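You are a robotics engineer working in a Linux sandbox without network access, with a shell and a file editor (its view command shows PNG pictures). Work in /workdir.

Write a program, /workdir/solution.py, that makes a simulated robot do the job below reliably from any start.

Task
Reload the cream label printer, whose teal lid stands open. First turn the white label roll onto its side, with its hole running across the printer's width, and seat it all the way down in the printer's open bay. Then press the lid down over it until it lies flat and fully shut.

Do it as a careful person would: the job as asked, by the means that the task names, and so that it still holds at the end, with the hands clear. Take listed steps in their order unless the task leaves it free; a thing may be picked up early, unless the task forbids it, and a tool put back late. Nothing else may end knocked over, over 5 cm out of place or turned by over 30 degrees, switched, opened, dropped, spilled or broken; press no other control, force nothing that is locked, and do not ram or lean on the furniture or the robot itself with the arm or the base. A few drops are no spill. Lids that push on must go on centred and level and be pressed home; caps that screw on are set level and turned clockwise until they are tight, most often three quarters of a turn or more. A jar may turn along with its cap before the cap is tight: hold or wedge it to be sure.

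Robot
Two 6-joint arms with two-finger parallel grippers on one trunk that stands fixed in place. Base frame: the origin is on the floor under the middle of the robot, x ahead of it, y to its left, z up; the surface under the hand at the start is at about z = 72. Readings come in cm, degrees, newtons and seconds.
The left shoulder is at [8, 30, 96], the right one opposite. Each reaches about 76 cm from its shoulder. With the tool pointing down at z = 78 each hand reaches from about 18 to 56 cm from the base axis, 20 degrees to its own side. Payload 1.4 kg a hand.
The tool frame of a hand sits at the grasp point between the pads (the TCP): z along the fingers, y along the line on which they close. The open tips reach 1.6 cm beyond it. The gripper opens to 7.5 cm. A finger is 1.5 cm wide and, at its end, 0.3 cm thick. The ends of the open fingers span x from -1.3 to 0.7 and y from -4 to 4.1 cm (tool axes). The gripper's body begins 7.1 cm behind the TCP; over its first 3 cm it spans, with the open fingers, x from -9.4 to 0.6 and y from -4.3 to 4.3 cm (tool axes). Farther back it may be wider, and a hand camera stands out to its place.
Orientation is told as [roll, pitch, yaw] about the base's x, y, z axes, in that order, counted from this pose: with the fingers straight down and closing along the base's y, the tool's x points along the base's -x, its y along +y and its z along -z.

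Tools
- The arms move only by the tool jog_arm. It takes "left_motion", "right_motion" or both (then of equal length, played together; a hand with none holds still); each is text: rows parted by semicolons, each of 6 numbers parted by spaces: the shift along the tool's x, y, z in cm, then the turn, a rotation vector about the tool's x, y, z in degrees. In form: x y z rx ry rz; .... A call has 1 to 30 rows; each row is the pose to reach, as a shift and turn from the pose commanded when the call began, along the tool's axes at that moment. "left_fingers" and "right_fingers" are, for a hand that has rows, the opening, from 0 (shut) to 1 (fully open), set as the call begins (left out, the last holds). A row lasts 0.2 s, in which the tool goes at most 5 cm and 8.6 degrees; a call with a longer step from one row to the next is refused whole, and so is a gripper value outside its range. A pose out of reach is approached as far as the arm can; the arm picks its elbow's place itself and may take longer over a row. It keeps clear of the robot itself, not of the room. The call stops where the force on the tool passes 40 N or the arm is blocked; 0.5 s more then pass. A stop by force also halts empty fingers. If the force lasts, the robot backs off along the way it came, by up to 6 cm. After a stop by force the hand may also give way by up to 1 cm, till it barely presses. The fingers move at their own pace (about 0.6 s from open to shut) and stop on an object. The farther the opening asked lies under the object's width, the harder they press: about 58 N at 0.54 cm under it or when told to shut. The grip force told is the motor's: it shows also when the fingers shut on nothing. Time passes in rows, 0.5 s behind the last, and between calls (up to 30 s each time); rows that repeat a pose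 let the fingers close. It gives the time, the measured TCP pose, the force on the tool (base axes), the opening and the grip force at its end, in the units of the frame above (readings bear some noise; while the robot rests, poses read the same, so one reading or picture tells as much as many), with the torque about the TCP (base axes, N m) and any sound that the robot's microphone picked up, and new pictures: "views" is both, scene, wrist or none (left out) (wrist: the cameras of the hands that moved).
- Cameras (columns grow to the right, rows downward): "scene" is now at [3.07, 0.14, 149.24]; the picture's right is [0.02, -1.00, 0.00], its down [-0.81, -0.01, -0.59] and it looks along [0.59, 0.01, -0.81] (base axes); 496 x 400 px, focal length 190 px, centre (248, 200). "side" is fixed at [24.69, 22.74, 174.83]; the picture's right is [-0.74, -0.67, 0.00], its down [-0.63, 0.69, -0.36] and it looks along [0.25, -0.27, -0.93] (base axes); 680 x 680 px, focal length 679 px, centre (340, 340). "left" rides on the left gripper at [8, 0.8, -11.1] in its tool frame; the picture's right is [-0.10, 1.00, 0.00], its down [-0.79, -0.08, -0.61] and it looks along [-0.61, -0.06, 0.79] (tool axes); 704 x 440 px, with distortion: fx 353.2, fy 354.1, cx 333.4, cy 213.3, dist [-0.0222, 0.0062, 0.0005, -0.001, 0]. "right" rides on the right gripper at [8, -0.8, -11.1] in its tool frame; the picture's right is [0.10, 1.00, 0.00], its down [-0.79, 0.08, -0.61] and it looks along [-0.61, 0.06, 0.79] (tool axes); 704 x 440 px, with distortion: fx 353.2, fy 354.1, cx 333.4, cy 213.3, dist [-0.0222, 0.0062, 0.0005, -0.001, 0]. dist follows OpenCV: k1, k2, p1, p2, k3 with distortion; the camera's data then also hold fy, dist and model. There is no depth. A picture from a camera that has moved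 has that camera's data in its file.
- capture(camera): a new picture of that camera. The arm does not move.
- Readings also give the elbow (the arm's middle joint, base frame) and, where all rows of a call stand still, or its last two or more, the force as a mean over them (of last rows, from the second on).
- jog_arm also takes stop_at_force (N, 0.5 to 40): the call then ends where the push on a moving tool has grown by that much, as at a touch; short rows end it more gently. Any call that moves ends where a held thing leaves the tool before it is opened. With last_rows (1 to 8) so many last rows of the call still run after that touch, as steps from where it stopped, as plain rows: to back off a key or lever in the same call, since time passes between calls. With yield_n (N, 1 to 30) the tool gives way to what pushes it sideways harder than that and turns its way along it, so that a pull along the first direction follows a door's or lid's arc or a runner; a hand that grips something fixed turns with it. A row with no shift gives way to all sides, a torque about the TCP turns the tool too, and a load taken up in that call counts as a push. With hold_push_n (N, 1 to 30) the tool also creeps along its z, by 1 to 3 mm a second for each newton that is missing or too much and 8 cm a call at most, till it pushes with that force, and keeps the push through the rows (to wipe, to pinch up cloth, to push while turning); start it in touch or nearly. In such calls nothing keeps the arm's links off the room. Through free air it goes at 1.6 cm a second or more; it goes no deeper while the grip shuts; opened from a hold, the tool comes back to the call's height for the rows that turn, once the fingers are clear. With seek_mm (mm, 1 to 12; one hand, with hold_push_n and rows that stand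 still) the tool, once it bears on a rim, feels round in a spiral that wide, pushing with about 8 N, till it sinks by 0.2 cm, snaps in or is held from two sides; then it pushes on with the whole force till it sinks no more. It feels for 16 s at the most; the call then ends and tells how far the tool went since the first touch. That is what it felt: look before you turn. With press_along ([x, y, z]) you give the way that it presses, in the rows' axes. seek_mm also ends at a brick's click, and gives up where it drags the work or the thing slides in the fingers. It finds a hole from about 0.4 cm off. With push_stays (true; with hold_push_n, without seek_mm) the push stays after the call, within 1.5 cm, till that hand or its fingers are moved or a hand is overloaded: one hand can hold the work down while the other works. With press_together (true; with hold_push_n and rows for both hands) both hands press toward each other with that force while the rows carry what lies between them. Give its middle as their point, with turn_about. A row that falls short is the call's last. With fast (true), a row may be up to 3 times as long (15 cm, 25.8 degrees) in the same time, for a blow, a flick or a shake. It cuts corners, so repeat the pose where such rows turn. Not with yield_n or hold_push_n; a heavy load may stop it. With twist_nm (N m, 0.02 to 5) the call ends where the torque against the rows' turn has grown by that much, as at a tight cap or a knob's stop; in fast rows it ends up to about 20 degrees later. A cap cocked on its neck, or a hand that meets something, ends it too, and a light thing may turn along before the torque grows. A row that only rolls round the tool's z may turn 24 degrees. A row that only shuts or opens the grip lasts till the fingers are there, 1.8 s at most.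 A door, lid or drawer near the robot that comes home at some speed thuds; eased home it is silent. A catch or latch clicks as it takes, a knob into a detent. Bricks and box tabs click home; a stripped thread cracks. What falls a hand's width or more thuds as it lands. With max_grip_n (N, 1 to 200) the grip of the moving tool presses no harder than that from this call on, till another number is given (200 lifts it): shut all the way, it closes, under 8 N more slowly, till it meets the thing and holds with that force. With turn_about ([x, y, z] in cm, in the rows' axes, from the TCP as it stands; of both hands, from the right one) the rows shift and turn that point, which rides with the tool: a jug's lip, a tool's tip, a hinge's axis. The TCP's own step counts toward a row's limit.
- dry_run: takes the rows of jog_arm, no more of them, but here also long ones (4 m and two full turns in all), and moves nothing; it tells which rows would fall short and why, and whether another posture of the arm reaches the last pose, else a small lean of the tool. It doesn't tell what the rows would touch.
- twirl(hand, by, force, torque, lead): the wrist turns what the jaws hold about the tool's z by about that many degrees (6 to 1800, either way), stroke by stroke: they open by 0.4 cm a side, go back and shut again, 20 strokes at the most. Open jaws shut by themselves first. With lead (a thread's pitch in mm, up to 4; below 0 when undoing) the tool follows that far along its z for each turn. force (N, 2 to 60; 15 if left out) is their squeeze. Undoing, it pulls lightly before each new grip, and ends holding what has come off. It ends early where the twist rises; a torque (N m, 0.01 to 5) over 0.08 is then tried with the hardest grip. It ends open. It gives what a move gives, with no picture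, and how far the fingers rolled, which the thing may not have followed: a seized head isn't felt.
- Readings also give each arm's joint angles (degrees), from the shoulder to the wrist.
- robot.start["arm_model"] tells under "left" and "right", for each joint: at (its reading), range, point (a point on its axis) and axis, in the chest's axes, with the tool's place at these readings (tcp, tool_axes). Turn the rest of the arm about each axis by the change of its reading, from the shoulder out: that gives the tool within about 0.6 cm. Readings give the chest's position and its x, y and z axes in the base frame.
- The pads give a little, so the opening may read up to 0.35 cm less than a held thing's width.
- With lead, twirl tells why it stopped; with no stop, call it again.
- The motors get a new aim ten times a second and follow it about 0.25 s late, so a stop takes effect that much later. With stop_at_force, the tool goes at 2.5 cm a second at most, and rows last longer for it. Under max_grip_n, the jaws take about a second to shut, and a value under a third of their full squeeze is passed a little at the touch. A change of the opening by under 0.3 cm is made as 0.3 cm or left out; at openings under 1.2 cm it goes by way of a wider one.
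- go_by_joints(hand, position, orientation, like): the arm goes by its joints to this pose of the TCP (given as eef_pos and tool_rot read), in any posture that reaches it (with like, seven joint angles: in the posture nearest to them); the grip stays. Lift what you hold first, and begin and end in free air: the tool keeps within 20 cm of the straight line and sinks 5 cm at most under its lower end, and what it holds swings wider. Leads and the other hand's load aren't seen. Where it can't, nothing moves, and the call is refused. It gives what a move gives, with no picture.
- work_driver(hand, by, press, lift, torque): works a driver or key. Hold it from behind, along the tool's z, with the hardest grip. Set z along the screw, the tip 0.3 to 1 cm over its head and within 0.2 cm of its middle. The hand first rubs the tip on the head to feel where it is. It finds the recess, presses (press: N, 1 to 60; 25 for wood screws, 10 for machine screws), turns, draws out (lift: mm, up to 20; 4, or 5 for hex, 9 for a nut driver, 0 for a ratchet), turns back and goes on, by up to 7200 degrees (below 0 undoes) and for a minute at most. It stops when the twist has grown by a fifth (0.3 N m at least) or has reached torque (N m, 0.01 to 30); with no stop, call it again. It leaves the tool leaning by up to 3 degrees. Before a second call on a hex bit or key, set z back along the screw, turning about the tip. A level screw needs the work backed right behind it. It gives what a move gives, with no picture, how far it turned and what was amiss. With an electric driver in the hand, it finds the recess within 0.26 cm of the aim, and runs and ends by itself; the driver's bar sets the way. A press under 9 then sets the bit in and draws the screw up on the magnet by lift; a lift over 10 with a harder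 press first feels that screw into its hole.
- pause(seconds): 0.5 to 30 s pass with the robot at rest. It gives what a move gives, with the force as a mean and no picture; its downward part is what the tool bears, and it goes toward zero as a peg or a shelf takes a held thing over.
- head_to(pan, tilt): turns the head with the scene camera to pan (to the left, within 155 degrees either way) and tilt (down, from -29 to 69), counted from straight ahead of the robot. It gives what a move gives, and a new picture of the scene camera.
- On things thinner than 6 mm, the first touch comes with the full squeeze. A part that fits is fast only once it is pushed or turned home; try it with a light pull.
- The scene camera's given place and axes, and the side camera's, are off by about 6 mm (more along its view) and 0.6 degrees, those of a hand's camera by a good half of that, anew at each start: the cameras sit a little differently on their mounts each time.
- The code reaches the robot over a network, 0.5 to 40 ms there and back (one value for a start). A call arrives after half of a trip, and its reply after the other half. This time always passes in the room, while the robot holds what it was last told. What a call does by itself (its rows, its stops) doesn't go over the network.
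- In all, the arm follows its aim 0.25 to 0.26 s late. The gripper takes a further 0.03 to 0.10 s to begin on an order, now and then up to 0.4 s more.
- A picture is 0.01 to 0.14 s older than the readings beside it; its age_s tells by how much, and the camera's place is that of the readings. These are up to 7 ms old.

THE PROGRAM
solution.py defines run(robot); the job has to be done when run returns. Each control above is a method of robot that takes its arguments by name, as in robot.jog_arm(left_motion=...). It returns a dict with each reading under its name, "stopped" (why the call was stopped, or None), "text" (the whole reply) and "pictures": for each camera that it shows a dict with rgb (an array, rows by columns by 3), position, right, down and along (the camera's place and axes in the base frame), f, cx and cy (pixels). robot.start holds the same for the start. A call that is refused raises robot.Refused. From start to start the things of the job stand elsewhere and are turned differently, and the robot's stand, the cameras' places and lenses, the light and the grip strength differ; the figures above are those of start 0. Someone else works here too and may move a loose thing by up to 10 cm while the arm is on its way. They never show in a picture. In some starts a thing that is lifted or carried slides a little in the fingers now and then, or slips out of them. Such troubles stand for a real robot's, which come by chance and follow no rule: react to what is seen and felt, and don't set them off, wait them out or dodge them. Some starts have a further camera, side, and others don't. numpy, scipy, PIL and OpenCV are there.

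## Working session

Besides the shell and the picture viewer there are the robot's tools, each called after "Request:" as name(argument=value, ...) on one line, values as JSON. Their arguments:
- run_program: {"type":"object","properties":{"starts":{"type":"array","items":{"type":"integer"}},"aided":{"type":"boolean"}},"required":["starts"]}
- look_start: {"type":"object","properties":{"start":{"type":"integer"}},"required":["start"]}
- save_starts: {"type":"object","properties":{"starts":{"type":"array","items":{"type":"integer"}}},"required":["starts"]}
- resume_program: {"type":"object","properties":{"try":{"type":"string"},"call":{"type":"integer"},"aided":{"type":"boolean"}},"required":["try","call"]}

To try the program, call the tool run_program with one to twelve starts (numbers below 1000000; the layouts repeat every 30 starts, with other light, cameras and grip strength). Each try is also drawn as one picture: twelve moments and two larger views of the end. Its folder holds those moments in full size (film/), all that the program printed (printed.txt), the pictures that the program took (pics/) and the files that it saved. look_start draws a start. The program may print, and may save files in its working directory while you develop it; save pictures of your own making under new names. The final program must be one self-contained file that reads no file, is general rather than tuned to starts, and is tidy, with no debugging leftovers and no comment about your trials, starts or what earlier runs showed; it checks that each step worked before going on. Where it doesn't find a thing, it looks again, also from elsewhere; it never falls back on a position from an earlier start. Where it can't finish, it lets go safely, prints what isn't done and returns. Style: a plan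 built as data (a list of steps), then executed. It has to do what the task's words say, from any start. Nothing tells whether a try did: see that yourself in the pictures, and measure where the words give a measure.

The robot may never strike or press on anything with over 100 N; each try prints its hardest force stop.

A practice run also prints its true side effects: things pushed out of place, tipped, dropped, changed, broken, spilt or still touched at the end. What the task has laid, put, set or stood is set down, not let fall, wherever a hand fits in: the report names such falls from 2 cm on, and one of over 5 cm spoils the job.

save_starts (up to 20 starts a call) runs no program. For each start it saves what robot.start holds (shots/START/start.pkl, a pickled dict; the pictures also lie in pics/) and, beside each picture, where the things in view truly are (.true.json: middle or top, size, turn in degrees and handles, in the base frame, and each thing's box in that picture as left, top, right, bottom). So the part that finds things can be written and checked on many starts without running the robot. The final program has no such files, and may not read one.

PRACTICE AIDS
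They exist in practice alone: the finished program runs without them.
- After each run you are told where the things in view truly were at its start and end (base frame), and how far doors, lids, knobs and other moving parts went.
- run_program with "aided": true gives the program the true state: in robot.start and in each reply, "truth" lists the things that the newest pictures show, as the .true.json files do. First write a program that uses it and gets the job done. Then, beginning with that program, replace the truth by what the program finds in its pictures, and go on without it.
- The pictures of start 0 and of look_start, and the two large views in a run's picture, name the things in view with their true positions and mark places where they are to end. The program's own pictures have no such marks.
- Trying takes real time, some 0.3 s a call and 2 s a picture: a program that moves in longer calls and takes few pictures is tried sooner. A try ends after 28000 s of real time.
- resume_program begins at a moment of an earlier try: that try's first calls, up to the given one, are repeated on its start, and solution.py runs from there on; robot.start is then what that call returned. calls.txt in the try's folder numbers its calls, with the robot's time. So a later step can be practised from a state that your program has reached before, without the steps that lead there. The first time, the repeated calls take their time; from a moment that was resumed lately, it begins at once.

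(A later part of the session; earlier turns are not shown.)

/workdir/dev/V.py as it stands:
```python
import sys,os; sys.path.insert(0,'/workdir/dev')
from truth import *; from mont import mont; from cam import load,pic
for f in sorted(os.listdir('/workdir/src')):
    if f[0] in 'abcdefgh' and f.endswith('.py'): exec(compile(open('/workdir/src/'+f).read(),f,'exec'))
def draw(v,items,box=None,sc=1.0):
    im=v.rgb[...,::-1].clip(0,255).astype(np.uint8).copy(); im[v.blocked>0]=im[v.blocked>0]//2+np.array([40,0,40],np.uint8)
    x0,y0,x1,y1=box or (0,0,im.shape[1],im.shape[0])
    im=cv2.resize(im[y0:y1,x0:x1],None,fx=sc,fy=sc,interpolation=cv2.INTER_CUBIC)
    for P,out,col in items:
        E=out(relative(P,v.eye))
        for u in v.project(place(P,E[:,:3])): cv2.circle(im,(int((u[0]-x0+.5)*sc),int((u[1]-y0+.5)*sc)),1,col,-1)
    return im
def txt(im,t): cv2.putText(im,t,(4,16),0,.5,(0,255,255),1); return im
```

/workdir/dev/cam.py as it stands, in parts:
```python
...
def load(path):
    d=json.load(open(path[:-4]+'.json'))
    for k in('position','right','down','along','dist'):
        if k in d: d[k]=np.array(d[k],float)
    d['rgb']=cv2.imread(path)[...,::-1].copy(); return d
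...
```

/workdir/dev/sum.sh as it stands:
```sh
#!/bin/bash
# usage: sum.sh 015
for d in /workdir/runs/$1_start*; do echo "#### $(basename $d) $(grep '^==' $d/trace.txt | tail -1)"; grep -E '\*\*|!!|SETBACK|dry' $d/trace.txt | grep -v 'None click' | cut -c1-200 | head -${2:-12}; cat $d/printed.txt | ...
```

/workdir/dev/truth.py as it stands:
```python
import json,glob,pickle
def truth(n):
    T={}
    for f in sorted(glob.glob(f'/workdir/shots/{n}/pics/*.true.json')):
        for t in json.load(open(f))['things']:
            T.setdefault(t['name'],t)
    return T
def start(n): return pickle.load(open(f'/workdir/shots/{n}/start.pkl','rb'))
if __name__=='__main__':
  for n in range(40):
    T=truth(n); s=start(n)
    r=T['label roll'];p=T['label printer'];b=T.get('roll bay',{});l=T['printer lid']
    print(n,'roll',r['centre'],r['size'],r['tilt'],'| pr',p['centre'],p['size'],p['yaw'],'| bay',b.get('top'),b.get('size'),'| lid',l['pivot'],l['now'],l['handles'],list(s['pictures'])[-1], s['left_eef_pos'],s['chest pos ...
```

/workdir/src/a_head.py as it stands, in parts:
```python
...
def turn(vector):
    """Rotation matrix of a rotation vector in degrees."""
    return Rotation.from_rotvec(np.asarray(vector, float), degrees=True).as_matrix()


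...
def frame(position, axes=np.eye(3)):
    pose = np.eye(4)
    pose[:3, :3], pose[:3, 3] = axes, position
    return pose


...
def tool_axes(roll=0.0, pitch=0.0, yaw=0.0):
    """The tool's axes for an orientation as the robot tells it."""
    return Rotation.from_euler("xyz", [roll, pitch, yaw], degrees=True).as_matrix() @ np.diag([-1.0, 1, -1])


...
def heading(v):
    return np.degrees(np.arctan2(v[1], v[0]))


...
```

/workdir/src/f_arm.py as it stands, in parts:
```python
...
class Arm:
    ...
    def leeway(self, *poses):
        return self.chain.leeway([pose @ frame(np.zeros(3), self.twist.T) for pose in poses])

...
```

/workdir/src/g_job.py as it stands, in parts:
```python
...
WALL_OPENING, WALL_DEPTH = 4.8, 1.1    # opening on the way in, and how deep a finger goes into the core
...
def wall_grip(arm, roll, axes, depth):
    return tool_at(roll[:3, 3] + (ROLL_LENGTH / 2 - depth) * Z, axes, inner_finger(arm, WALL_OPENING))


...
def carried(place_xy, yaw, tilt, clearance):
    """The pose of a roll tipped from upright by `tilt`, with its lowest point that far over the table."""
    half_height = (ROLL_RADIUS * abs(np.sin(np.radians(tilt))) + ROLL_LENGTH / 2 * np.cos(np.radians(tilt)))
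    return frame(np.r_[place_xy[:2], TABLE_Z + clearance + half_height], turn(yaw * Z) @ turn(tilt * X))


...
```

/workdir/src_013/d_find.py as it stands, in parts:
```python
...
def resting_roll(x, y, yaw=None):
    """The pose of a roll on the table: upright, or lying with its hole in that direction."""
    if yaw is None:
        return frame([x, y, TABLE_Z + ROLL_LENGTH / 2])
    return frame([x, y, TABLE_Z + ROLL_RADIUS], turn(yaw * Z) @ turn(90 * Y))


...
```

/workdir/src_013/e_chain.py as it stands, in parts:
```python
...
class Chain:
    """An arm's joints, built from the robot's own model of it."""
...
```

Request:
run_program(starts=[7,1,2,5,6,8,9,11], aided=true)

```text
start 7: the program ran to its end; ended at 133 s after 122 calls; force stops 0; side effects: none; picture: runs/015_start7/film.png
truly, at the start (base frame, cm): label roll middle [32.5, -19.3, 75.6], turned 63.0 degrees; roll bay top [46.5, 12.0, 73.2], turned -90.0 degrees; printer lid middle [57.5, 12.0, 87.9], turned to 100.0 degrees (shut 0.0, open 100.0); scrubbing brush middle [50.7, 28.0, 76.2], turned 0.0 degrees; label printer cord middle [54.2, 25.6, 76.9]; sponge middle [49.0, 38.0, 73.6]; pulp punnet middle [55.0, -27.0, 75.2], turned -92.0 degrees; label printer middle [41.0, 12.0, 76.2], turned -90.0 degrees; sweet potato middle [55.0, -41.1, 74.2], turned 6.0 degrees; print button middle [34.8, 7.8, 81.4], slid to -0.0 (shut 0.0, open 0.3); sweet potato middle [55.0, -47.6, 74.3], turned 2.0 degrees; lot card middle [30.0, -50.0, 72.0], turned -90.0 degrees; spray bottle middle [65.0, 39.0, 85.5], turned -90.0 degrees; label printer plug middle [65.0, 26.0, 74.1], turned -90.0 degrees; red cull tub middle [54.5, -8.0, 78.0], turned -90.0 degrees; stamp drawer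 middle [31.8, -32.0, 59.3], slid to 0.0 (shut 0.0, open 38.0)
truly, at the end (base frame, cm): label roll middle [46.0, 11.9, 77.2], turned 0.0 degrees; roll bay top [46.5, 12.0, 73.2], turned -90.0 degrees; printer lid middle [46.5, 12.0, 82.6], turned to -0.0 degrees (shut 0.0, open 100.0); sponge middle [49.0, 38.0, 73.6]; scrubbing brush middle [50.7, 28.0, 76.2], turned 0.0 degrees; lot card middle [30.0, -50.0, 72.0], turned -90.0 degrees; label printer cord middle [54.2, 25.6, 76.9]; sweet potato middle [55.0, -41.1, 74.2], turned 6.0 degrees; pulp punnet middle [55.0, -27.0, 75.2], turned -92.0 degrees; sweet potato middle [55.0, -47.6, 74.3], turned 2.0 degrees; label printer middle [41.0, 12.0, 76.2], turned -90.0 degrees; print button middle [34.8, 7.8, 81.4], slid to -0.0 (shut 0.0, open 0.3); spray bottle trigger middle [65.0, 42.7, 94.5], turned to -0.0 degrees (shut 0.0, open 20.0); spray bottle middle [65.0, 39.0, 85.5], turned -90.0 degrees; sweet potato middle [55.0, -53.9, 74.3], turned -2.0 degrees; stamp drawer middle [31.8, -32.0, 59.3], slid to 0.0 (shut 0.0, open 38.0)
truly, parts that move: printer lid turns from 0 (shut) to 100 (open) degrees: 100 at the start, -0 to 100 on the way, -0 at the end; print button slides from 0 (shut) to 3 (open) mm: -0 at the start, -0 to -0 on the way, -0 at the end; stamp drawer slides from 0 (shut) to 380 (open) mm: 0 at the start, 0 to 0 on the way, 0 at the end; label drawer slides from 0 (shut) to 380 (open) mm: 0 at the start, 0 to 0 on the way, 0 at the end; spray bottle trigger turns from 0 (shut) to 20 (open) degrees: -0 at the start, -0 to -0 on the way, -0 at the end; count reset button slides from 0 (shut) to 3 (open) mm: -0 at the start, -0 to -0 on the way, -0 at the end; jog button slides from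 0 (shut) to 3 (open) mm: -0 at the start, -0 to -0 on the way, -0 at the end; inspection light switch turns from 0 (shut) to 90 (open) degrees: 0 at the start, 0 to 0 on the way, 0 at the end
seat: share 1.00, 0.2 cm over the floor
lid: deck 0.84 lid 0.89 gap -0.10
The roll is seated and the lid is shut.

start 1: the program ran to its end; ended at 153 s after 136 calls; force stops 0; side effects: none; picture: runs/015_start1/film.png
truly, at the start (base frame, cm): label roll middle [34.8, -21.9, 75.6], turned -158.0 degrees; roll bay top [51.5, 12.0, 73.2], turned -90.0 degrees; printer lid middle [62.5, 12.0, 87.9], turned to 100.0 degrees (shut 0.0, open 100.0); scrubbing brush middle [55.7, 28.0, 76.2], turned 0.0 degrees; sponge middle [54.0, 38.0, 73.6]; label printer middle [46.0, 12.0, 76.2], turned -90.0 degrees; label printer cord middle [59.2, 25.6, 76.9]; print button middle [39.8, 7.8, 81.4], slid to -0.0 (shut 0.0, open 0.3); pulp punnet middle [60.0, -27.0, 75.2], turned -92.0 degrees; lot card middle [35.0, -50.0, 72.0], turned -90.0 degrees; sweet potato middle [60.0, -41.1, 74.2], turned 6.0 degrees; sweet potato middle [60.0, -47.6, 74.3], turned 2.0 degrees; stamp drawer middle [36.8, -32.0, 59.3], slid to 0.0 (shut 0.0, open 38.0); red cull tub middle [59.5, -8.0, 78.0], turned -90.0 degrees; spray bottle middle [70.0, 39.0, 85.5], turned -90.0 degrees; label drawer middle [36.8, 14.5, 59.3], slid to 0.0 (shut 0.0, open 38.0)
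truly, at the end (base frame, cm): label roll middle [51.6, 11.8, 77.2], turned 179.0 degrees; roll bay top [51.5, 12.0, 73.2], turned -90.0 degrees; printer lid middle [51.5, 12.0, 82.6], turned to -0.0 degrees (shut 0.0, open 100.0); lot card middle [35.0, -50.0, 72.0], turned -90.0 degrees; sponge middle [54.0, 38.0, 73.6]; scrubbing brush middle [55.7, 28.0, 76.2], turned 0.0 degrees; print button middle [39.8, 7.8, 81.4], slid to -0.0 (shut 0.0, open 0.3); label printer cord middle [59.2, 25.6, 76.9]; label printer middle [46.0, 12.0, 76.2], turned -90.0 degrees; sweet potato middle [60.0, -41.1, 74.2], turned 6.0 degrees; sweet potato middle [60.0, -47.6, 74.3], turned 2.0 degrees; pulp punnet middle [60.0, -27.0, 75.2], turned -92.0 degrees; stamp drawer middle [36.8, -32.0, 59.3], slid to 0.0 (shut 0.0, open 38.0); sweet potato middle [60.0, -53.9, 74.3], turned -2.0 degrees; spray bottle trigger middle [70.0, 42.7, 94.5], turned to -0.0 degrees (shut 0.0, open 20.0); spray bottle middle [70.0, 39.0, 85.5], turned -90.0 degrees
truly, parts that move: printer lid turns from 0 (shut) to 100 (open) degrees: 100 at the start, -0 to 100 on the way, -0 at the end; print button slides from 0 (shut) to 3 (open) mm: -0 at the start, -0 to -0 on the way, -0 at the end; stamp drawer slides from 0 (shut) to 380 (open) mm: 0 at the start, 0 to 0 on the way, 0 at the end; label drawer slides from 0 (shut) to 380 (open) mm: 0 at the start, 0 to 0 on the way, 0 at the end; spray bottle trigger turns from 0 (shut) to 20 (open) degrees: -0 at the start, -0 to -0 on the way, -0 at the end
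seat: share 1.00, 0.2 cm over the floor
lid: deck 0.97 lid 0.82 gap -0.06
The roll is seated and the lid is shut.

start 2: the program ran to its end; ended at 135 s after 121 calls; force stops 0; side effects: none; picture: runs/015_start2/film.png
truly, at the start (base frame, cm): label roll middle [38.5, -11.7, 75.6], turned -57.0 degrees; roll bay top [51.5, 12.0, 73.2], turned -90.0 degrees; printer lid middle [62.5, 12.0, 87.9], turned to 100.0 degrees (shut 0.0, open 100.0); scrubbing brush middle [55.7, 28.0, 76.2], turned 0.0 degrees; sponge middle [54.0, 38.0, 73.6]; label printer middle [46.0, 12.0, 76.2], turned -90.0 degrees; label printer cord middle [59.2, 25.6, 76.9]; print button middle [39.8, 7.8, 81.4], slid to -0.0 (shut 0.0, open 0.3); pulp punnet middle [60.0, -27.0, 75.2], turned -92.0 degrees; lot card middle [35.0, -50.0, 72.0], turned -90.0 degrees; sweet potato middle [60.0, -41.1, 74.2], turned 6.0 degrees; stamp drawer middle [36.8, -32.0, 59.3], slid to 0.0 (shut 0.0, open 38.0); sweet potato middle [60.0, -47.6, 74.3], turned 2.0 degrees; red cull tub middle [59.5, -8.0, 78.0], turned -90.0 degrees; spray bottle middle [70.0, 39.0, 85.5], turned -90.0 degrees; label drawer middle [36.8, 14.5, 59.3], slid to 0.0 (shut 0.0, open 38.0)
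truly, at the end (base frame, cm): label roll middle [51.6, 12.0, 77.2], turned 180.0 degrees; roll bay top [51.5, 12.0, 73.2], turned -90.0 degrees; printer lid middle [51.5, 12.0, 82.6], turned to -0.0 degrees (shut 0.0, open 100.0); lot card middle [35.0, -50.0, 72.0], turned -90.0 degrees; sponge middle [54.0, 38.0, 73.6]; scrubbing brush middle [55.7, 28.0, 76.2], turned 0.0 degrees; print button middle [39.8, 7.8, 81.4], slid to -0.0 (shut 0.0, open 0.3); label printer cord middle [59.2, 25.6, 76.9]; label printer middle [46.0, 12.0, 76.2], turned -90.0 degrees; sweet potato middle [60.0, -41.1, 74.2], turned 6.0 degrees; pulp punnet middle [60.0, -27.0, 75.2], turned -92.0 degrees; sweet potato middle [60.0, -47.6, 74.3], turned 2.0 degrees; stamp drawer middle [36.8, -32.0, 59.3], slid to 0.0 (shut 0.0, open 38.0); sweet potato middle [60.0, -53.9, 74.3], turned -2.0 degrees; spray bottle trigger middle [70.0, 42.7, 94.5], turned to -0.0 degrees (shut 0.0, open 20.0); spray bottle middle [70.0, 39.0, 85.5], turned -90.0 degrees
truly, parts that move: printer lid turns from 0 (shut) to 100 (open) degrees: 100 at the start, -0 to 100 on the way, -0 at the end; print button slides from 0 (shut) to 3 (open) mm: -0 at the start, -0 to -0 on the way, -0 at the end; stamp drawer slides from 0 (shut) to 380 (open) mm: 0 at the start, 0 to 0 on the way, 0 at the end; label drawer slides from 0 (shut) to 380 (open) mm: 0 at the start, 0 to 0 on the way, 0 at the end; spray bottle trigger turns from 0 (shut) to 20 (open) degrees: -0 at the start, -0 to -0 on the way, -0 at the end
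seat: share 1.00, 0.2 cm over the floor
lid: deck 0.95 lid 0.87 gap -0.06
The roll is seated and the lid is shut.

start 5: the program ran to its end; ended at 181 s after 165 calls; force stops 0; side effects: none; picture: runs/015_start5/film.png
truly, at the start (base frame, cm): label roll middle [34.6, -17.5, 75.6], turned -138.0 degrees; roll bay top [56.5, 7.0, 73.2], turned -90.0 degrees; printer lid middle [67.5, 7.0, 87.9], turned to 100.0 degrees (shut 0.0, open 100.0); sponge middle [59.0, 33.0, 73.6]; scrubbing brush middle [60.7, 23.0, 76.2], turned 0.0 degrees; label printer cord middle [64.2, 20.6, 76.9]; print button middle [44.8, 2.8, 81.4], slid to -0.0 (shut 0.0, open 0.3); label printer middle [51.0, 7.0, 76.2], turned -90.0 degrees; pulp punnet middle [65.0, -32.0, 75.2], turned -92.0 degrees; lot card middle [40.0, -55.0, 72.0], turned -90.0 degrees; stamp drawer middle [41.8, -37.0, 59.3], slid to 0.0 (shut 0.0, open 38.0); red cull tub middle [64.5, -13.0, 78.0], turned -90.0 degrees; sweet potato middle [65.0, -46.1, 74.2], turned 6.0 degrees; label drawer middle [41.8, 9.5, 59.3], slid to 0.0 (shut 0.0, open 38.0); sweet potato middle [65.0, -52.6, 74.3], turned 2.0 degrees; spray bottle middle [75.0, 34.0, 85.5], turned -90.0 degrees
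truly, at the end (base frame, cm): label roll middle [56.7, 7.0, 77.2], turned 180.0 degrees; roll bay top [56.5, 7.0, 73.2], turned -90.0 degrees; printer lid middle [56.5, 7.0, 82.6], turned to -0.0 degrees (shut 0.0, open 100.0); lot card middle [40.0, -55.0, 72.0], turned -90.0 degrees; sponge middle [59.0, 33.0, 73.6]; scrubbing brush middle [60.7, 23.0, 76.2], turned 0.0 degrees; stamp drawer middle [41.8, -37.0, 59.3], slid to 0.0 (shut 0.0, open 38.0); print button middle [44.8, 2.8, 81.4], slid to -0.0 (shut 0.0, open 0.3); pulp punnet middle [65.0, -32.0, 75.2], turned -92.0 degrees; label printer cord middle [64.2, 20.6, 76.9]; label printer middle [51.0, 7.0, 76.2], turned -90.0 degrees; sweet potato middle [65.0, -46.1, 74.2], turned 6.0 degrees; spray bottle trigger middle [75.0, 37.7, 94.5], turned to -0.0 degrees (shut 0.0, open 20.0); red cull tub middle [64.5, -13.0, 78.0], turned -90.0 degrees; spray bottle middle [75.0, 34.0, 85.5], turned -90.0 degrees; sweet potato middle [65.0, -58.9, 74.3], turned -2.0 degrees
truly, parts that move: printer lid turns from 0 (shut) to 100 (open) degrees: 100 at the start, -0 to 100 on the way, -0 at the end; print button slides from 0 (shut) to 3 (open) mm: -0 at the start, -0 to -0 on the way, -0 at the end; stamp drawer slides from 0 (shut) to 380 (open) mm: 0 at the start, 0 to 0 on the way, 0 at the end; label drawer slides from 0 (shut) to 380 (open) mm: 0 at the start, 0 to 0 on the way, 0 at the end; spray bottle trigger turns from 0 (shut) to 20 (open) degrees: -0 at the start, -0 to -0 on the way, -0 at the end
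seat: share 1.00, 0.3 cm over the floor
lid: deck 0.97 lid 0.91 gap -0.08
The roll is seated and the lid is shut.

start 6: the program ran to its end; ended at 140 s after 117 calls; force stops 0; side effects: none; picture: runs/015_start6/film.png
truly, at the start (base frame, cm): label roll middle [35.3, -8.2, 75.6], turned -96.0 degrees; roll bay top [56.5, 12.0, 73.2], turned -90.0 degrees; printer lid middle [67.5, 12.0, 87.9], turned to 100.0 degrees (shut 0.0, open 100.0); print button middle [44.8, 7.8, 81.4], slid to -0.0 (shut 0.0, open 0.3); scrubbing brush middle [60.7, 28.0, 76.2], turned 0.0 degrees; label printer middle [51.0, 12.0, 76.2], turned -90.0 degrees; sponge middle [59.0, 38.0, 73.6]; lot card middle [40.0, -50.0, 72.0], turned -90.0 degrees; label printer cord middle [64.2, 25.6, 76.9]; pulp punnet middle [65.0, -27.0, 75.2], turned -92.0 degrees; stamp drawer middle [41.8, -32.0, 59.3], slid to 0.0 (shut 0.0, open 38.0); sweet potato middle [65.0, -41.1, 74.2], turned 6.0 degrees; sweet potato middle [65.0, -47.6, 74.3], turned 2.0 degrees; label drawer middle [41.8, 14.5, 59.3], slid to 0.0 (shut 0.0, open 38.0); red cull tub middle [64.5, -8.0, 78.0], turned -90.0 degrees; spray bottle middle [75.0, 39.0, 85.5], turned -90.0 degrees
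truly, at the end (base frame, cm): label roll middle [56.8, 12.1, 77.2], turned 180.0 degrees; roll bay top [56.5, 12.0, 73.2], turned -90.0 degrees; printer lid middle [56.5, 12.0, 82.6], turned to -0.0 degrees (shut 0.0, open 100.0); lot card middle [40.0, -50.0, 72.0], turned -90.0 degrees; sponge middle [59.0, 38.0, 73.6]; print button middle [44.8, 7.8, 81.4], slid to -0.0 (shut 0.0, open 0.3); scrubbing brush middle [60.7, 28.0, 76.2], turned 0.0 degrees; label printer middle [51.0, 12.0, 76.2], turned -90.0 degrees; stamp drawer middle [41.8, -32.0, 59.3], slid to 0.0 (shut 0.0, open 38.0); label printer cord middle [64.2, 25.6, 76.9]; sweet potato middle [65.0, -41.1, 74.2], turned 6.0 degrees; sweet potato middle [65.0, -47.6, 74.3], turned 2.0 degrees; pulp punnet middle [65.0, -27.0, 75.2], turned -92.0 degrees; sweet potato middle [65.0, -53.9, 74.3], turned -2.0 degrees; label drawer middle [41.8, 14.5, 59.3], slid to 0.0 (shut 0.0, open 38.0); spray bottle trigger middle [75.0, 42.7, 94.5], turned to -0.0 degrees (shut 0.0, open 20.0)
truly, parts that move: printer lid turns from 0 (shut) to 100 (open) degrees: 100 at the start, -0 to 100 on the way, -0 at the end; print button slides from 0 (shut) to 3 (open) mm: -0 at the start, -0 to -0 on the way, -0 at the end; stamp drawer slides from 0 (shut) to 380 (open) mm: 0 at the start, 0 to 0 on the way, 0 at the end; label drawer slides from 0 (shut) to 380 (open) mm: 0 at the start, 0 to 0 on the way, 0 at the end; spray bottle trigger turns from 0 (shut) to 20 (open) degrees: -0 at the start, -0 to -0 on the way, -0 at the end
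seat: share 1.00, 0.2 cm over the floor
lid: deck 0.96 lid 0.93 gap -0.08
The roll is seated and the lid is shut.

start 8: the program ran to its end; ended at 152 s after 133 calls; force stops 0; side effects: none; picture: runs/015_start8/film.png
truly, at the start (base frame, cm): label roll middle [30.1, -10.5, 75.6], turned -172.0 degrees; roll bay top [51.5, 12.0, 73.2], turned -90.0 degrees; printer lid middle [62.5, 12.0, 87.9], turned to 100.0 degrees (shut 0.0, open 100.0); scrubbing brush middle [55.7, 28.0, 76.2], turned 0.0 degrees; sponge middle [54.0, 38.0, 73.6]; label printer cord middle [59.2, 25.6, 76.9]; label printer middle [46.0, 12.0, 76.2], turned -90.0 degrees; print button middle [39.8, 7.8, 81.4], slid to -0.0 (shut 0.0, open 0.3); pulp punnet middle [60.0, -27.0, 75.2], turned -92.0 degrees; lot card middle [35.0, -50.0, 72.0], turned -90.0 degrees; sweet potato middle [60.0, -41.1, 74.2], turned 6.0 degrees; stamp drawer middle [36.8, -32.0, 59.3], slid to 0.0 (shut 0.0, open 38.0); sweet potato middle [60.0, -47.6, 74.3], turned 2.0 degrees; spray bottle middle [70.0, 39.0, 85.5], turned -90.0 degrees; red cull tub middle [59.5, -8.0, 78.0], turned -90.0 degrees; label printer plug middle [70.0, 26.0, 74.1], turned -90.0 degrees
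truly, at the end (base frame, cm): label roll middle [51.9, 12.2, 77.2], turned 180.0 degrees; roll bay top [51.5, 12.0, 73.2], turned -90.0 degrees; printer lid middle [51.5, 12.0, 82.6], turned to -0.0 degrees (shut 0.0, open 100.0); lot card middle [35.0, -50.0, 72.0], turned -90.0 degrees; sponge middle [54.0, 38.0, 73.6]; scrubbing brush middle [55.7, 28.0, 76.2], turned 0.0 degrees; print button middle [39.8, 7.8, 81.4], slid to -0.0 (shut 0.0, open 0.3); label printer cord middle [59.2, 25.6, 76.9]; label printer middle [46.0, 12.0, 76.2], turned -90.0 degrees; sweet potato middle [60.0, -41.1, 74.2], turned 6.0 degrees; sweet potato middle [60.0, -47.6, 74.3], turned 2.0 degrees; pulp punnet middle [60.0, -27.0, 75.2], turned -92.0 degrees; stamp drawer middle [36.8, -32.0, 59.3], slid to 0.0 (shut 0.0, open 38.0); sweet potato middle [60.0, -53.9, 74.3], turned -2.0 degrees; spray bottle trigger middle [70.0, 42.7, 94.5], turned to -0.0 degrees (shut 0.0, open 20.0); spray bottle middle [70.0, 39.0, 85.5], turned -90.0 degrees
truly, parts that move: printer lid turns from 0 (shut) to 100 (open) degrees: 100 at the start, -0 to 100 on the way, -0 at the end; print button slides from 0 (shut) to 3 (open) mm: -0 at the start, -0 to -0 on the way, -0 at the end; stamp drawer slides from 0 (shut) to 380 (open) mm: 0 at the start, 0 to 0 on the way, 0 at the end; label drawer slides from 0 (shut) to 380 (open) mm: 0 at the start, 0 to 0 on the way, 0 at the end; spray bottle trigger turns from 0 (shut) to 20 (open) degrees: -0 at the start, -0 to -0 on the way, -0 at the end
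seat: share 1.00, 0.3 cm over the floor
lid: deck 0.96 lid 0.85 gap -0.07
The roll is seated and the lid is shut.

start 9: the program ran to its end; ended at 144 s after 134 calls; force stops 0; side effects: none; picture: runs/015_start9/film.png
truly, at the start (base frame, cm): label roll middle [30.4, -20.5, 75.6], turned -56.0 degrees; roll bay top [51.5, 12.0, 73.2], turned -90.0 degrees; printer lid middle [62.5, 12.0, 87.9], turned to 100.0 degrees (shut 0.0, open 100.0); scrubbing brush middle [55.7, 28.0, 76.2], turned 0.0 degrees; sponge middle [54.0, 38.0, 73.6]; label printer middle [46.0, 12.0, 76.2], turned -90.0 degrees; label printer cord middle [59.2, 25.6, 76.9]; print button middle [39.8, 7.8, 81.4], slid to -0.0 (shut 0.0, open 0.3); pulp punnet middle [60.0, -27.0, 75.2], turned -92.0 degrees; lot card middle [35.0, -50.0, 72.0], turned -90.0 degrees; sweet potato middle [60.0, -41.1, 74.2], turned 6.0 degrees; stamp drawer middle [36.8, -32.0, 59.3], slid to 0.0 (shut 0.0, open 38.0); sweet potato middle [60.0, -47.6, 74.3], turned 2.0 degrees; red cull tub middle [59.5, -8.0, 78.0], turned -90.0 degrees; spray bottle middle [70.0, 39.0, 85.5], turned -90.0 degrees; label drawer middle [36.8, 14.5, 59.3], slid to 0.0 (shut 0.0, open 38.0)
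truly, at the end (base frame, cm): label roll middle [51.1, 12.0, 77.2], turned 0.0 degrees; roll bay top [51.5, 12.0, 73.2], turned -90.0 degrees; printer lid middle [51.5, 12.0, 82.6], turned to -0.0 degrees (shut 0.0, open 100.0); lot card middle [35.0, -50.0, 72.0], turned -90.0 degrees; sponge middle [54.0, 38.0, 73.6]; scrubbing brush middle [55.7, 28.0, 76.2], turned 0.0 degrees; print button middle [39.8, 7.8, 81.4], slid to -0.0 (shut 0.0, open 0.3); label printer cord middle [59.2, 25.6, 76.9]; label printer middle [46.0, 12.0, 76.2], turned -90.0 degrees; sweet potato middle [60.0, -41.1, 74.2], turned 6.0 degrees; pulp punnet middle [60.0, -27.0, 75.2], turned -92.0 degrees; sweet potato middle [60.0, -47.6, 74.3], turned 2.0 degrees; stamp drawer middle [36.8, -32.0, 59.3], slid to 0.0 (shut 0.0, open 38.0); spray bottle trigger middle [70.0, 42.7, 94.5], turned to -0.0 degrees (shut 0.0, open 20.0); sweet potato middle [60.0, -53.9, 74.3], turned -2.0 degrees; spray bottle middle [70.0, 39.0, 85.5], turned -90.0 degrees
truly, parts that move: printer lid turns from 0 (shut) to 100 (open) degrees: 100 at the start, -0 to 100 on the way, -0 at the end; print button slides from 0 (shut) to 3 (open) mm: -0 at the start, -0 to -0 on the way, -0 at the end; stamp drawer slides from 0 (shut) to 380 (open) mm: 0 at the start, 0 to 0 on the way, 0 at the end; label drawer slides from 0 (shut) to 380 (open) mm: 0 at the start, 0 to 0 on the way, 0 at the end; spray bottle trigger turns from 0 (shut) to 20 (open) degrees: -0 at the start, -0 to -0 on the way, -0 at the end
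seat: share 1.00, 0.2 cm over the floor
lid: deck 0.85 lid 0.81 gap -0.09
The roll is seated and the lid is shut.

start 11: the program ran to its end; ended at 148 s after 133 calls; force stops 0; side effects: none; picture: runs/015_start11/film.png
truly, at the start (base frame, cm): label roll middle [29.9, -12.9, 75.6], turned 122.0 degrees; roll bay top [46.5, 12.0, 73.2], turned -90.0 degrees; printer lid middle [57.5, 12.0, 87.9], turned to 100.0 degrees (shut 0.0, open 100.0); scrubbing brush middle [50.7, 28.0, 76.2], turned 0.0 degrees; label printer cord middle [54.2, 25.6, 76.9]; sponge middle [49.0, 38.0, 73.6]; pulp punnet middle [55.0, -27.0, 75.2], turned -92.0 degrees; label printer middle [41.0, 12.0, 76.2], turned -90.0 degrees; sweet potato middle [55.0, -41.1, 74.2], turned 6.0 degrees; print button middle [34.8, 7.8, 81.4], slid to -0.0 (shut 0.0, open 0.3); sweet potato middle [55.0, -47.6, 74.3], turned 2.0 degrees; spray bottle middle [65.0, 39.0, 85.5], turned -90.0 degrees; lot card middle [30.0, -50.0, 72.0], turned -90.0 degrees; spray bottle trigger middle [65.0, 42.7, 94.5], turned to -0.0 degrees (shut 0.0, open 20.0); red cull tub middle [54.5, -8.0, 78.0], turned -90.0 degrees; label printer plug middle [65.0, 26.0, 74.1], turned -90.0 degrees
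truly, at the end (base frame, cm): label roll middle [47.0, 11.8, 77.2], turned 180.0 degrees; roll bay top [46.5, 12.0, 73.2], turned -90.0 degrees; printer lid middle [46.5, 12.0, 82.6], turned to -0.0 degrees (shut 0.0, open 100.0); sponge middle [49.0, 38.0, 73.6]; scrubbing brush middle [50.7, 28.0, 76.2], turned 0.0 degrees; lot card middle [30.0, -50.0, 72.0], turned -90.0 degrees; label printer cord middle [54.2, 25.6, 76.9]; sweet potato middle [55.0, -41.1, 74.2], turned 6.0 degrees; sweet potato middle [55.0, -47.6, 74.3], turned 2.0 degrees; pulp punnet middle [55.0, -27.0, 75.2], turned -92.0 degrees; label printer middle [41.0, 12.0, 76.2], turned -90.0 degrees; print button middle [34.8, 7.8, 81.4], slid to -0.0 (shut 0.0, open 0.3); spray bottle trigger middle [65.0, 42.7, 94.5], turned to -0.0 degrees (shut 0.0, open 20.0); sweet potato middle [55.0, -53.9, 74.3], turned -2.0 degrees; spray bottle middle [65.0, 39.0, 85.5], turned -90.0 degrees; label printer plug middle [65.0, 26.0, 74.1], turned -90.0 degrees
truly, parts that move: printer lid turns from 0 (shut) to 100 (open) degrees: 100 at the start, -0 to 100 on the way, -0 at the end; print button slides from 0 (shut) to 3 (open) mm: -0 at the start, -0 to -0 on the way, -0 at the end; spray bottle trigger turns from 0 (shut) to 20 (open) degrees: -0 at the start, -0 to -0 on the way, -0 at the end; label drawer slides from 0 (shut) to 380 (open) mm: 0 at the start, 0 to 0 on the way, 0 at the end; count reset button slides from 0 (shut) to 3 (open) mm: -0 at the start, -0 to -0 on the way, -0 at the end; jog button slides from 0 (shut) to 3 (open) mm: -0 at the start, -0 to -0 on the way, -0 at the end; inspection light switch turns from 0 (shut) to 90 (open) degrees: 0 at the start, 0 to 0 on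 the way, 0 at the end; stop button slides from 0 (shut) to 3 (open) mm: -0 at the start, -0 to -0 on the way, -0 at the end
seat: share 1.00, 0.2 cm over the floor
lid: deck 0.89 lid 0.91 gap -0.10
The roll is seated and the lid is shut.
```

```bash
cd /workdir; dev/sum.sh 015 | grep -v -E '^(seat|lid|The roll)'; cut -c1-170 runs/015_start5/trace.txt | head -60
```

```text
#### 015_start1 == take the hands away call 135 t 149.8
#### 015_start11 == take the hands away call 132 t 145.2
#### 015_start2 == take the hands away call 120 t 131.6
#### 015_start5 == take the hands away call 164 t 177.5
   !! SHORT 35 row 1 (row 1: joint 4 at its end (1 is at the shoulder); short by 0.6 cm and 1.0 degrees)
   !! SHORT 36 row 1 (row 1: the arm can't take that pose from this posture; short by 0.0 cm and 7.0 degrees)
#### 015_start6 == take the hands away call 116 t 136.6
#### 015_start7 == take the hands away call 121 t 130.5
#### 015_start8 == take the hands away call 132 t 149.0
#### 015_start9 == take the hands away call 133 t 140.6
   dry left hand would fall short: row 3 (row 3: the arm would meet the robot's body; short by 1.9 cm and 0.0 degrees; no clear posture r
== find the printer call 0 t 0.0
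   w 7.52 7.52 twist [0. 0. 0.] [0. 0. 0.]
== find the roll call 1 t 0.0
   locate #0 roll_edges share 0.86 at [ 34.34 -18.87  75.49] moved [-0.66 -1.87 -0.11 -2.67  0.81  0.  ] true [34.6, -17.5, 75.6] -138.0 0
   w 7.52 7.52 twist [0. 0. 0.] [-1.57 -2.31 -0.02]
== take the roll by its wall call 8 t 8.0
   locate #1 roll_edges share 0.88 at [ 34.75 -18.37  75.71] moved [ 0.22 -0.15  0.21 -0.99  1.87  0.  ] true [34.6, -17.5, 75.6] -138.0 0
   lower left 0.07 calls 3 err [ 0.12  0.06 -0.07  0.05  0.01  0.12] lag [-0.08 -0.08 -0.32]
   locate #2 roll_edges share 0.87 at [ 35.07 -18.28  75.83] moved [ 0.03 -0.05  0.09  0.13  0.22 -0.  ] true [34.6, -17.5, 75.6] -138.0 0
   lower left -0.00 calls 5 err [-0.02  0.08  0.   -0.15 -0.16 -0.14] lag [-0.09 -0.08 -0.2 ]
   locate #3 roll_edges share 0.76 at [ 34.98 -18.17  75.84] moved [-0.15  0.14 -0.01  0.38  0.39 -0.  ] true [34.6, -17.4, 75.6] -138.0 0
   w 7.52 3.2 twist [0. 0. 0.] [-0.92 -4.47  0.01]
== lay the roll on its side call 23 t 21.1
   locate #4 roll_edges share 0.96 at [38.45 -9.55 78.25] moved [-0.02  0.01  0.    0.12  0.33  0.01] true [38.2, -8.6, 78.1] 164.0 4
   locate #5 roll_edges share 0.92 at [38.5  -9.06 78.66] moved [-0.27  0.21 -0.08 -0.12  0.81  4.11] true [36.8, -9.2, 80.0] 168.0 81
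   !! SHORT 35 row 1 (row 1: joint 4 at its end (1 is at the shoulder); short by 0.6 cm and 1.0 degrees)
   lower left 1.66 calls 7 err [-0.21  0.08 -1.66  0.55 -0.54  0.03] lag [0. 0. 0.]
   !! SHORT 36 row 1 (row 1: the arm can't take that pose from this posture; short by 0.0 cm and 7.0 degrees)
   locate #6 roll_edges share 0.94 at [38.31 -9.28 74.7 ] moved [-0.25  0.04 -0.88  5.51 -1.81  1.14] true [36.7, -9.4, 76.1] 166.0 88
   locate #7 roll_edges share 0.95 at [38.2  -9.28 74.86] moved [-0.11  0.01  0.17 -2.98  1.   -0.77] true [36.6, -9.4, 76.3] 166.0 85
   locate #8 roll_edges share 0.95 at [38.14 -9.21 74.77] moved [-0.06  0.06 -0.09  1.58 -0.54  0.29] true [36.5, -9.4, 76.2] 166.0 87
   w 7.52 4.8 twist [0. 0. 0.] [-0.92 -4.47  0.01]
== find the bay call 44 t 47.6
   locate #9 printer_edges share 0.90 at [51.56  7.1  72.31] moved [ 0.12 -0.63  0.31  0.3  -1.14  2.93] true [51.0, 7.0, 76.2] -90.0 0
   locate #10 printer_edges share 0.94 at [51.23  6.45 72.24] moved [ 0.1  -0.03  0.12 -0.43  0.12  0.11] true [51.0, 7.0, 76.2] -90.0 0
   w 7.52 4.8 twist [0.7  1.04 3.06] [-0.92 -4.47  0.01]
== check that the roll lies on its side call 48 t 52.7
   locate #11 roll_edges share 0.97 at [ 36.22 -10.17  76.67] moved [-1.92 -0.96  0.67 -0.7   0.25  3.64] true [36.4, -9.3, 76.0] 165.0 90
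   w 7.52 4.8 twist [0.05 1.07 3.42] [-0.92 -4.47  0.01]
== take the roll by its ends call 51 t 55.7
   locate #12 roll_edges share 0.98 at [36.44 -9.85 76.62] moved [ 0.17  0.18 -0.02  0.24 -0.07  0.39] true [36.4, -9.3, 76.0] 165.0 90
   lower left -0.15 calls 5 err [ 0.06 -0.06  0.15 -0.32 -0.06  0.13] lag [-0.01 -0.   -0.53]
   locate #13 roll_edges share 0.95 at [ 36.3  -10.01  76.59] moved [-0.12 -0.12 -0.03 -0.02  0.03 -0.04] true [36.4, -9.3, 76.0] 165.0 90
   lower left -0.03 calls 14 err [-0.04  0.08  0.03  0.17  0.25 -0.07] lag [-0.21  0.17 -0.55]
   locate #14 roll_edges share 0.96 at [ 36.22 -10.06  76.61] moved [-0.1  -0.06  0.03 -0.15  0.04 -0.25] true [36.4, -9.3, 76.0] 165.0 90
   w 7.16 4.8 twist [0.24 1.07 3.31] [-0.92 -4.47  0.01]
== lower the roll into the bay call 78 t 80.5
   locate #15 roll_edges share 1.00 at [35.38 -8.99 86.43] moved [ 0.06  0.01 -0.55  0.08 -0.    0.36] true [35.5, -8.3, 85.6] 165.0 93
   locate #16 roll_edges share 0.96 at [56.66  6.61 86.53] moved [-0.01  0.    0.    0.1  -0.    0.15] true [56.6, 6.8, 86.0] 180.0 90
   locate #17 printer_edges share 0.99 at [51.43  6.94 72.16] moved [ 0.16  0.36 -0.09  0.3  -0.6   0.2 ] true [51.0, 7.0, 76.2] -90.0 0
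   lower left -0.32 calls 1 err [ 0.26  0.1   0.32 -0.48 -1.87  0.04] lag [ 0.95 -0.29  2.64]
   locate #18 roll_edges share 0.96 at [56.33  6.77 85.08] moved [ 0.   -0.   -0.    0.   -0.02 -0.08] true [56.2, 7.0, 84.5] 180.0 90
   locate #19 printer_edges share 0.96 at [51.31  6.85 72.27] moved [ 0.08 -0.01  0.06 -0.05 -0.16 -0.04] true [51.0, 7.0, 76.2] -90.0 0
   lower left -0.40 calls 0 err [ 0.28  0.1   0.4  -0.54 -2.02  0.07] lag [ 0.95 -0.29  2.64]
   lower left 0.04 calls 5 err [ 0.11 -0.2  -0.04 -0.38 -0.21  0.01] lag [ 0.99 -0.31  2.6 ]
   lower left 1.60 calls 4 err [-0.23  0.07 -1.6   0.49  1.04 -0.04] lag [ 0.71 -0.33  0.64]
   locate #20 roll_edges share 0.96 at [56.53  6.99 85.48] moved [-0.    0.   -0.   -0.03 -0.02  0.  ] true [56.5, 7.2, 84.9] -180.0 90
   locate #21 printer_edges share 0.96 at [51.15  6.83 72.25] moved [-0.1  -0.03 -0.04  0.24  0.    0.02] true [51.0, 7.0, 76.2] -90.0 0
   lower left 0.04 calls 0 err [ 0.04 -0.21 -0.04 -0.33 -1.12 -0.02] lag [ 0.76 -0.29  2.17]
   locate #22 roll_edges share 0.96 at [56.53  6.97 85.48] moved [ 0.   -0.    0.    0.   -0.02 -0.01] true [56.5, 7.2, 84.9] -180.0 90
   locate #23 printer_edges share 0.96 at [51.13  6.76 72.25] moved [-0.02  0.   -0.01  0.1  -0.04  0.03] true [51.0, 7.0, 76.2] -90.0 0
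   lower left 0.04 calls 0 err [ 0.   -0.23 -0.04 -0.23 -1.16  0.02] lag [ 0.76 -0.29  2.17]
   lower left 0.48 calls 8 err [-0.11  0.08 -0.48  0.28  0.47 -0.03] lag [ 0.69 -0.41  1.38]
   lower left 1.04 calls 4 err [-0.13  0.1  -1.04  0.28  0.57 -0.03] lag [ 0.6  -0.3   0.42]
   locate #24 roll_edges share 0.96 at [56.61  6.6  86.4 ] moved [-0.    0.02 -0.27  0.15 -0.    0.33] true [56.6, 7.1, 85.7] -180.0 90
   locate #25 printer_edges share 0.97 at [51.08  6.55 72.29] moved [-0.04 -0.18  0.05 -0.13 -0.09 -0.22] true [51.0, 7.0, 76.2] -90.0 0
   lower left -1.19 calls 1 err [ 0.27 -0.2   1.19 -0.85 -1.47 -0.42] lag [ 0.9  -0.32  2.53]
   locate #26 roll_edges share 0.94 at [56.16  6.82 84.3 ] moved [ 0.   -0.01 -0.   -0.03 -0.02 -0.1 ] true [56.2, 7.3, 83.7] -180.0 91
   locate #27 printer_edges share 0.94 at [51.02  6.58 72.31] moved [-0.02  0.    0.    0.1   0.09 -0.03] true [51.0, 7.0, 76.2] -90.0 0
   lower left -1.19 calls 0 err [ 0.26 -0.22  1.19 -0.72 -1.38 -0.35] lag [ 0.9  -0.32  2.53]
```

```bash
cd /workdir && cut -c1-170 runs/015_start5/trace.txt | sed -n 60,80p; sed -n 80,100p runs/015_start5/calls.txt | cut -c1-220; ls runs/015_start5 | grep -v fit
```

```text
   lower left -1.19 calls 0 err [ 0.26 -0.22  1.19 -0.72 -1.38 -0.35] lag [ 0.9  -0.32  2.53]
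   lower left 0.02 calls 4 err [ 0.04 -0.04 -0.02 -0.17 -0.05 -0.01] lag [ 0.8  -0.42  2.38]
   lower left -0.17 calls 9 err [-0.09 -0.03  0.17  0.   -0.04 -0.01] lag [ 0.79 -0.42  0.82]
   locate #28 roll_edges share 0.85 at [56.63  6.56 81.13] moved [-0.    0.01  0.    0.03  0.    0.03] true [56.6, 7.0, 80.6] 180.0 90
   locate #29 printer_edges share 0.87 at [51.05  6.63 72.23] moved [ 0.    0.08 -0.06  0.2   0.26  0.03] true [51.0, 7.0, 76.2] -90.0 0
   lower left -0.02 calls 8 err [ 0.03  0.03  0.02  0.01  0.01 -0.02] lag [ 0.78 -0.18  0.47]
   w 7.52 4.8 twist [0.87 1.62 2.94] [-0.92 -4.47  0.01]
== check that the roll is seated call 140 t 142.3
   locate #30 printer_edges share 0.82 at [50.99  6.4  72.16] moved [-0.13 -0.19 -0.05 -0.19  0.42 -0.17] true [51.0, 7.0, 76.2] -90.0 0
   locate #31 outline share 1.00 at [56.68  6.45 77.64] moved [ 0.06  0.01  0.26 -0.01  0.   -0.14] true [56.7, 7.0, 77.2] 180.0 90
   w 7.52 4.8 twist [0.65 1.2  2.84] [-0.92 -4.47  0.01]
== swing the lid down call 142 t 143.8
   lower left 2.70 calls 5 err [-0.44  0.19 -2.7   0.45  1.64  0.  ] lag [-0.7   0.4  -1.66]
   !! 151 jog_arm None click 
   w 0.0 4.8 twist [0.65 1.2  2.84] [-0.92 -4.47  0.01]
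== press the lid shut call 151 t 161.8
   lower left 1.28 calls 7 err [-0.07  0.05 -1.28  0.1   0.51  0.01] lag [-0.24  0.02 -1.65]
   w 0.0 4.8 twist [0.65 1.2  2.84] [-0.92 -4.47  0.01]
== check that the lid lies flat call 162 t 175.9
   locate #32 deck_edges share 0.97 at [51.39  6.5  72.46] moved [ 0.27  0.03  0.28  0.24 -1.55  0.03] true [51.0, 7.0, 76.2] -90.0 0
   w 7.52 4.8 twist [0.65 1.2  2.84] [-0.92 -4.47  0.01]
80 82.9 s capture
81 86.7 s jog_arm
82 87.6 s jog_arm
83 87.7 s capture
84 88.9 s jog_arm
85 89.0 s capture
86 90.3 s jog_arm
87 91.2 s jog_arm
88 92.2 s jog_arm
89 93.1 s jog_arm
90 94.1 s jog_arm
91 95.0 s jog_arm
92 96.0 s jog_arm
93 97.0 s jog_arm
94 97.9 s jog_arm
95 99.7 s jog_arm
96 100.6 s jog_arm
97 101.8 s jog_arm
98 101.8 s capture
99 102.2 s capture
100 103.6 s jog_arm
calls.txt
film
film.png
pics
printed.txt
solution.py
trace.txt
```

```bash
cd /workdir && cat > dev/a.py <<'EOF'
from V import *
import pickle
st=pickle.load(open('/workdir/shots/0/start.pkl','rb'))
ch=Chain(st,'right'); print(ch.low,ch.high,ch.zero)
class A: inward=1
roll=resting_roll(32,-19); axes=tool_axes(0,0,40)
grip=wall_grip(A,roll,axes,WALL_DEPTH)
hold=np.linalg.inv(grip)@frame(roll[:3,3],turn((heading(axes[:,1])-90)*Z))
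for T in (82,78):
  for sp in [(30,-5),(33,-5),(38,-10),(38,0),(33,-10)]:
    out=[]
    for yaw in range(-25,41,5):
        P=lambda t,dy=0:carried(sp,yaw+dy,t,0)@np.linalg.inv(hold)
        n=ch.leeway([P(0),P(45),P(70),P(T)])
        r=min(ch.leeway([P(0),P(45),P(70),P(T),P(T+4,d)]) for d in(-3,3))
        out.append(f'{yaw}:{n:.0f}/{r:.0f}')
    print(T,sp,' '.join(out))
EOF
cd dev && python3 a.py; cd ..; for d in runs/015_start*; do echo $d $(grep -A3 '== lay the roll' $d/trace.txt | grep locate | sed 's/.*true//'); done; grep -h -E 'locate' runs/015_start*/trace.txt | awk '$5<0.8' | cut -c1-150
```

```text
[-148.  -88.    2.  -88.    2. -118.] [173. 118. 175.  88. 178. 118.] [-0.26 26.81 93.22 59.69 90.47 -0.25]
82 (30, -5) -25:-1/-1 -20:-1/-1 -15:-1/-1 -10:-1/-1 -5:4/-1 0:11/-1 5:7/2 10:6/3 15:7/2 20:9/-1 25:5/-1 30:-1/-1 35:-1/-1 40:-1/-1
82 (33, -5) -25:-1/-1 -20:-1/-1 -15:-1/-1 -10:-1/-1 -5:14/-1 0:10/-1 5:7/2 10:6/2 15:7/-1 20:10/-1 25:-1/-1 30:-1/-1 35:-1/-1 40:-1/-1
82 (38, -10) -25:-1/-1 -20:2/-1 -15:14/-1 -10:10/1 -5:7/2 0:6/2 5:7/-1 10:9/-1 15:-1/-1 20:-1/-1 25:-1/-1 30:-1/-1 35:-1/-1 40:-1/-1
82 (38, 0) -25:-1/-1 -20:-1/-1 -15:-1/-1 -10:7/-1 -5:15/-1 0:15/4 5:11/6 10:8/3 15:6/3 20:7/-1 25:-1/-1 30:-1/-1 35:-1/-1 40:-1/-1
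82 (33, -10) -25:-1/-1 -20:-1/-1 -15:4/-1 -10:10/-1 -5:7/2 0:6/2 5:7/3 10:10/-1 15:6/-1 20:-1/-1 25:-1/-1 30:-1/-1 35:-1/-1 40:-1/-1
78 (30, -5) -25:-1/-1 -20:-1/-1 -15:-1/-1 -10:5/-1 -5:18/-1 0:14/9 5:11/6 10:10/6 15:10/6 20:12/8 25:14/-1 30:5/-1 35:-1/-1 40:-1/-1
78 (33, -5) -25:-1/-1 -20:-1/-1 -15:2/-1 -10:14/-1 -5:17/5 0:13/8 5:11/6 10:10/6 15:11/6 20:12/1 25:9/-1 30:-1/-1 35:-1/-1 40:-1/-1
78 (38, -10) -25:5/-1 -20:17/-1 -15:17/7 -10:13/8 -5:11/6 0:10/6 5:11/6 10:12/-1 15:6/-1 20:-1/-1 25:-1/-1 30:-1/-1 35:-1/-1 40:-1/-1
78 (38, 0) -25:-1/-1 -20:3/-1 -15:10/-1 -10:19/2 -5:22/10 0:18/13 5:14/9 10:11/6 15:10/6 20:10/3 25:8/-1 30:-1/-1 35:-1/-1 40:-1/-1
78 (33, -10) -25:-1/-1 -20:4/-1 -15:17/-1 -10:13/8 -5:11/6 0:10/6 5:11/6 10:12/8 15:15/-1 20:7/-1 25:-1/-1 30:-1/-1 35:-1/-1 40:-1/-1
runs/015_start1 [34.0, -2.2, 78.0] 170.0 2 [34.6, -1.9, 78.4] 176.0 79
runs/015_start11 [26.5, -6.1, 77.5] 82.0 7 [25.4, -8.0, 77.5] 66.0 79
runs/015_start2 [32.5, -5.9, 77.4] -104.0 2 [32.8, -5.7, 78.9] -142.0 80
runs/015_start5 [38.2, -8.6, 78.1] 164.0 4 [36.8, -9.2, 80.0] 168.0 81
runs/015_start6 [38.0, -4.9, 78.0] -155.0 3 [37.7, -5.7, 79.5] 177.0 81
runs/015_start7 [30.1, -6.6, 77.9] 24.0 6 [31.6, -5.7, 78.1] 0.0 78
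runs/015_start8 [33.6, -1.8, 77.7] 129.0 7 [34.0, -2.2, 79.0] 167.0 82
runs/015_start9 [31.6, -6.2, 78.2] -96.0 1 [32.0, -6.2, 78.6] -112.0 79
   locate #20 roll_edges share 0.70 at [52.14 11.97 80.73] moved [ 0.49  0.11 -0.24 -0.09  0.   -0.22] true [51.6, 11.8, 80.8] 179.0 90
   locate #19 roll_edges share 0.79 at [46.19 11.68 81.43] moved [-0.27  0.14  0.13  0.06  0.02  0.13] true [46.5, 12.0, 80.8] 179.0 90
   locate #3 roll_edges share 0.76 at [ 34.98 -18.17  75.84] moved [-0.15  0.14 -0.01  0.38  0.39 -0.  ] true [34.6, -17.4, 75.6] -138.0 0
   locate #18 roll_edges share 0.73 at [56.11 11.82 81.15] moved [-0.44 -0.12  0.23 -0.27  0.   -0.24] true [56.5, 12.1, 80.6] 180.0 90
   locate #22 printer_edges share 0.79 at [41.01 12.12 71.8 ] moved [-0.2  -0.04  0.15  0.19  0.38  0.11] true [41.0, 12.0, 76.2] -90.0 0
   locate #19 roll_edges share 0.76 at [51.33 11.47 81.03] moved [-0.38 -0.22 -0.25 -1.22 -0.   -1.3 ] true [51.7, 12.2, 80.2] -180.0 90
   locate #21 printer_edges share 0.79 at [45.98 11.28 72.22] moved [-0.13 -0.17 -0.08 -0.19  0.45  0.06] true [46.0, 12.0, 76.2] -90.0 0
```

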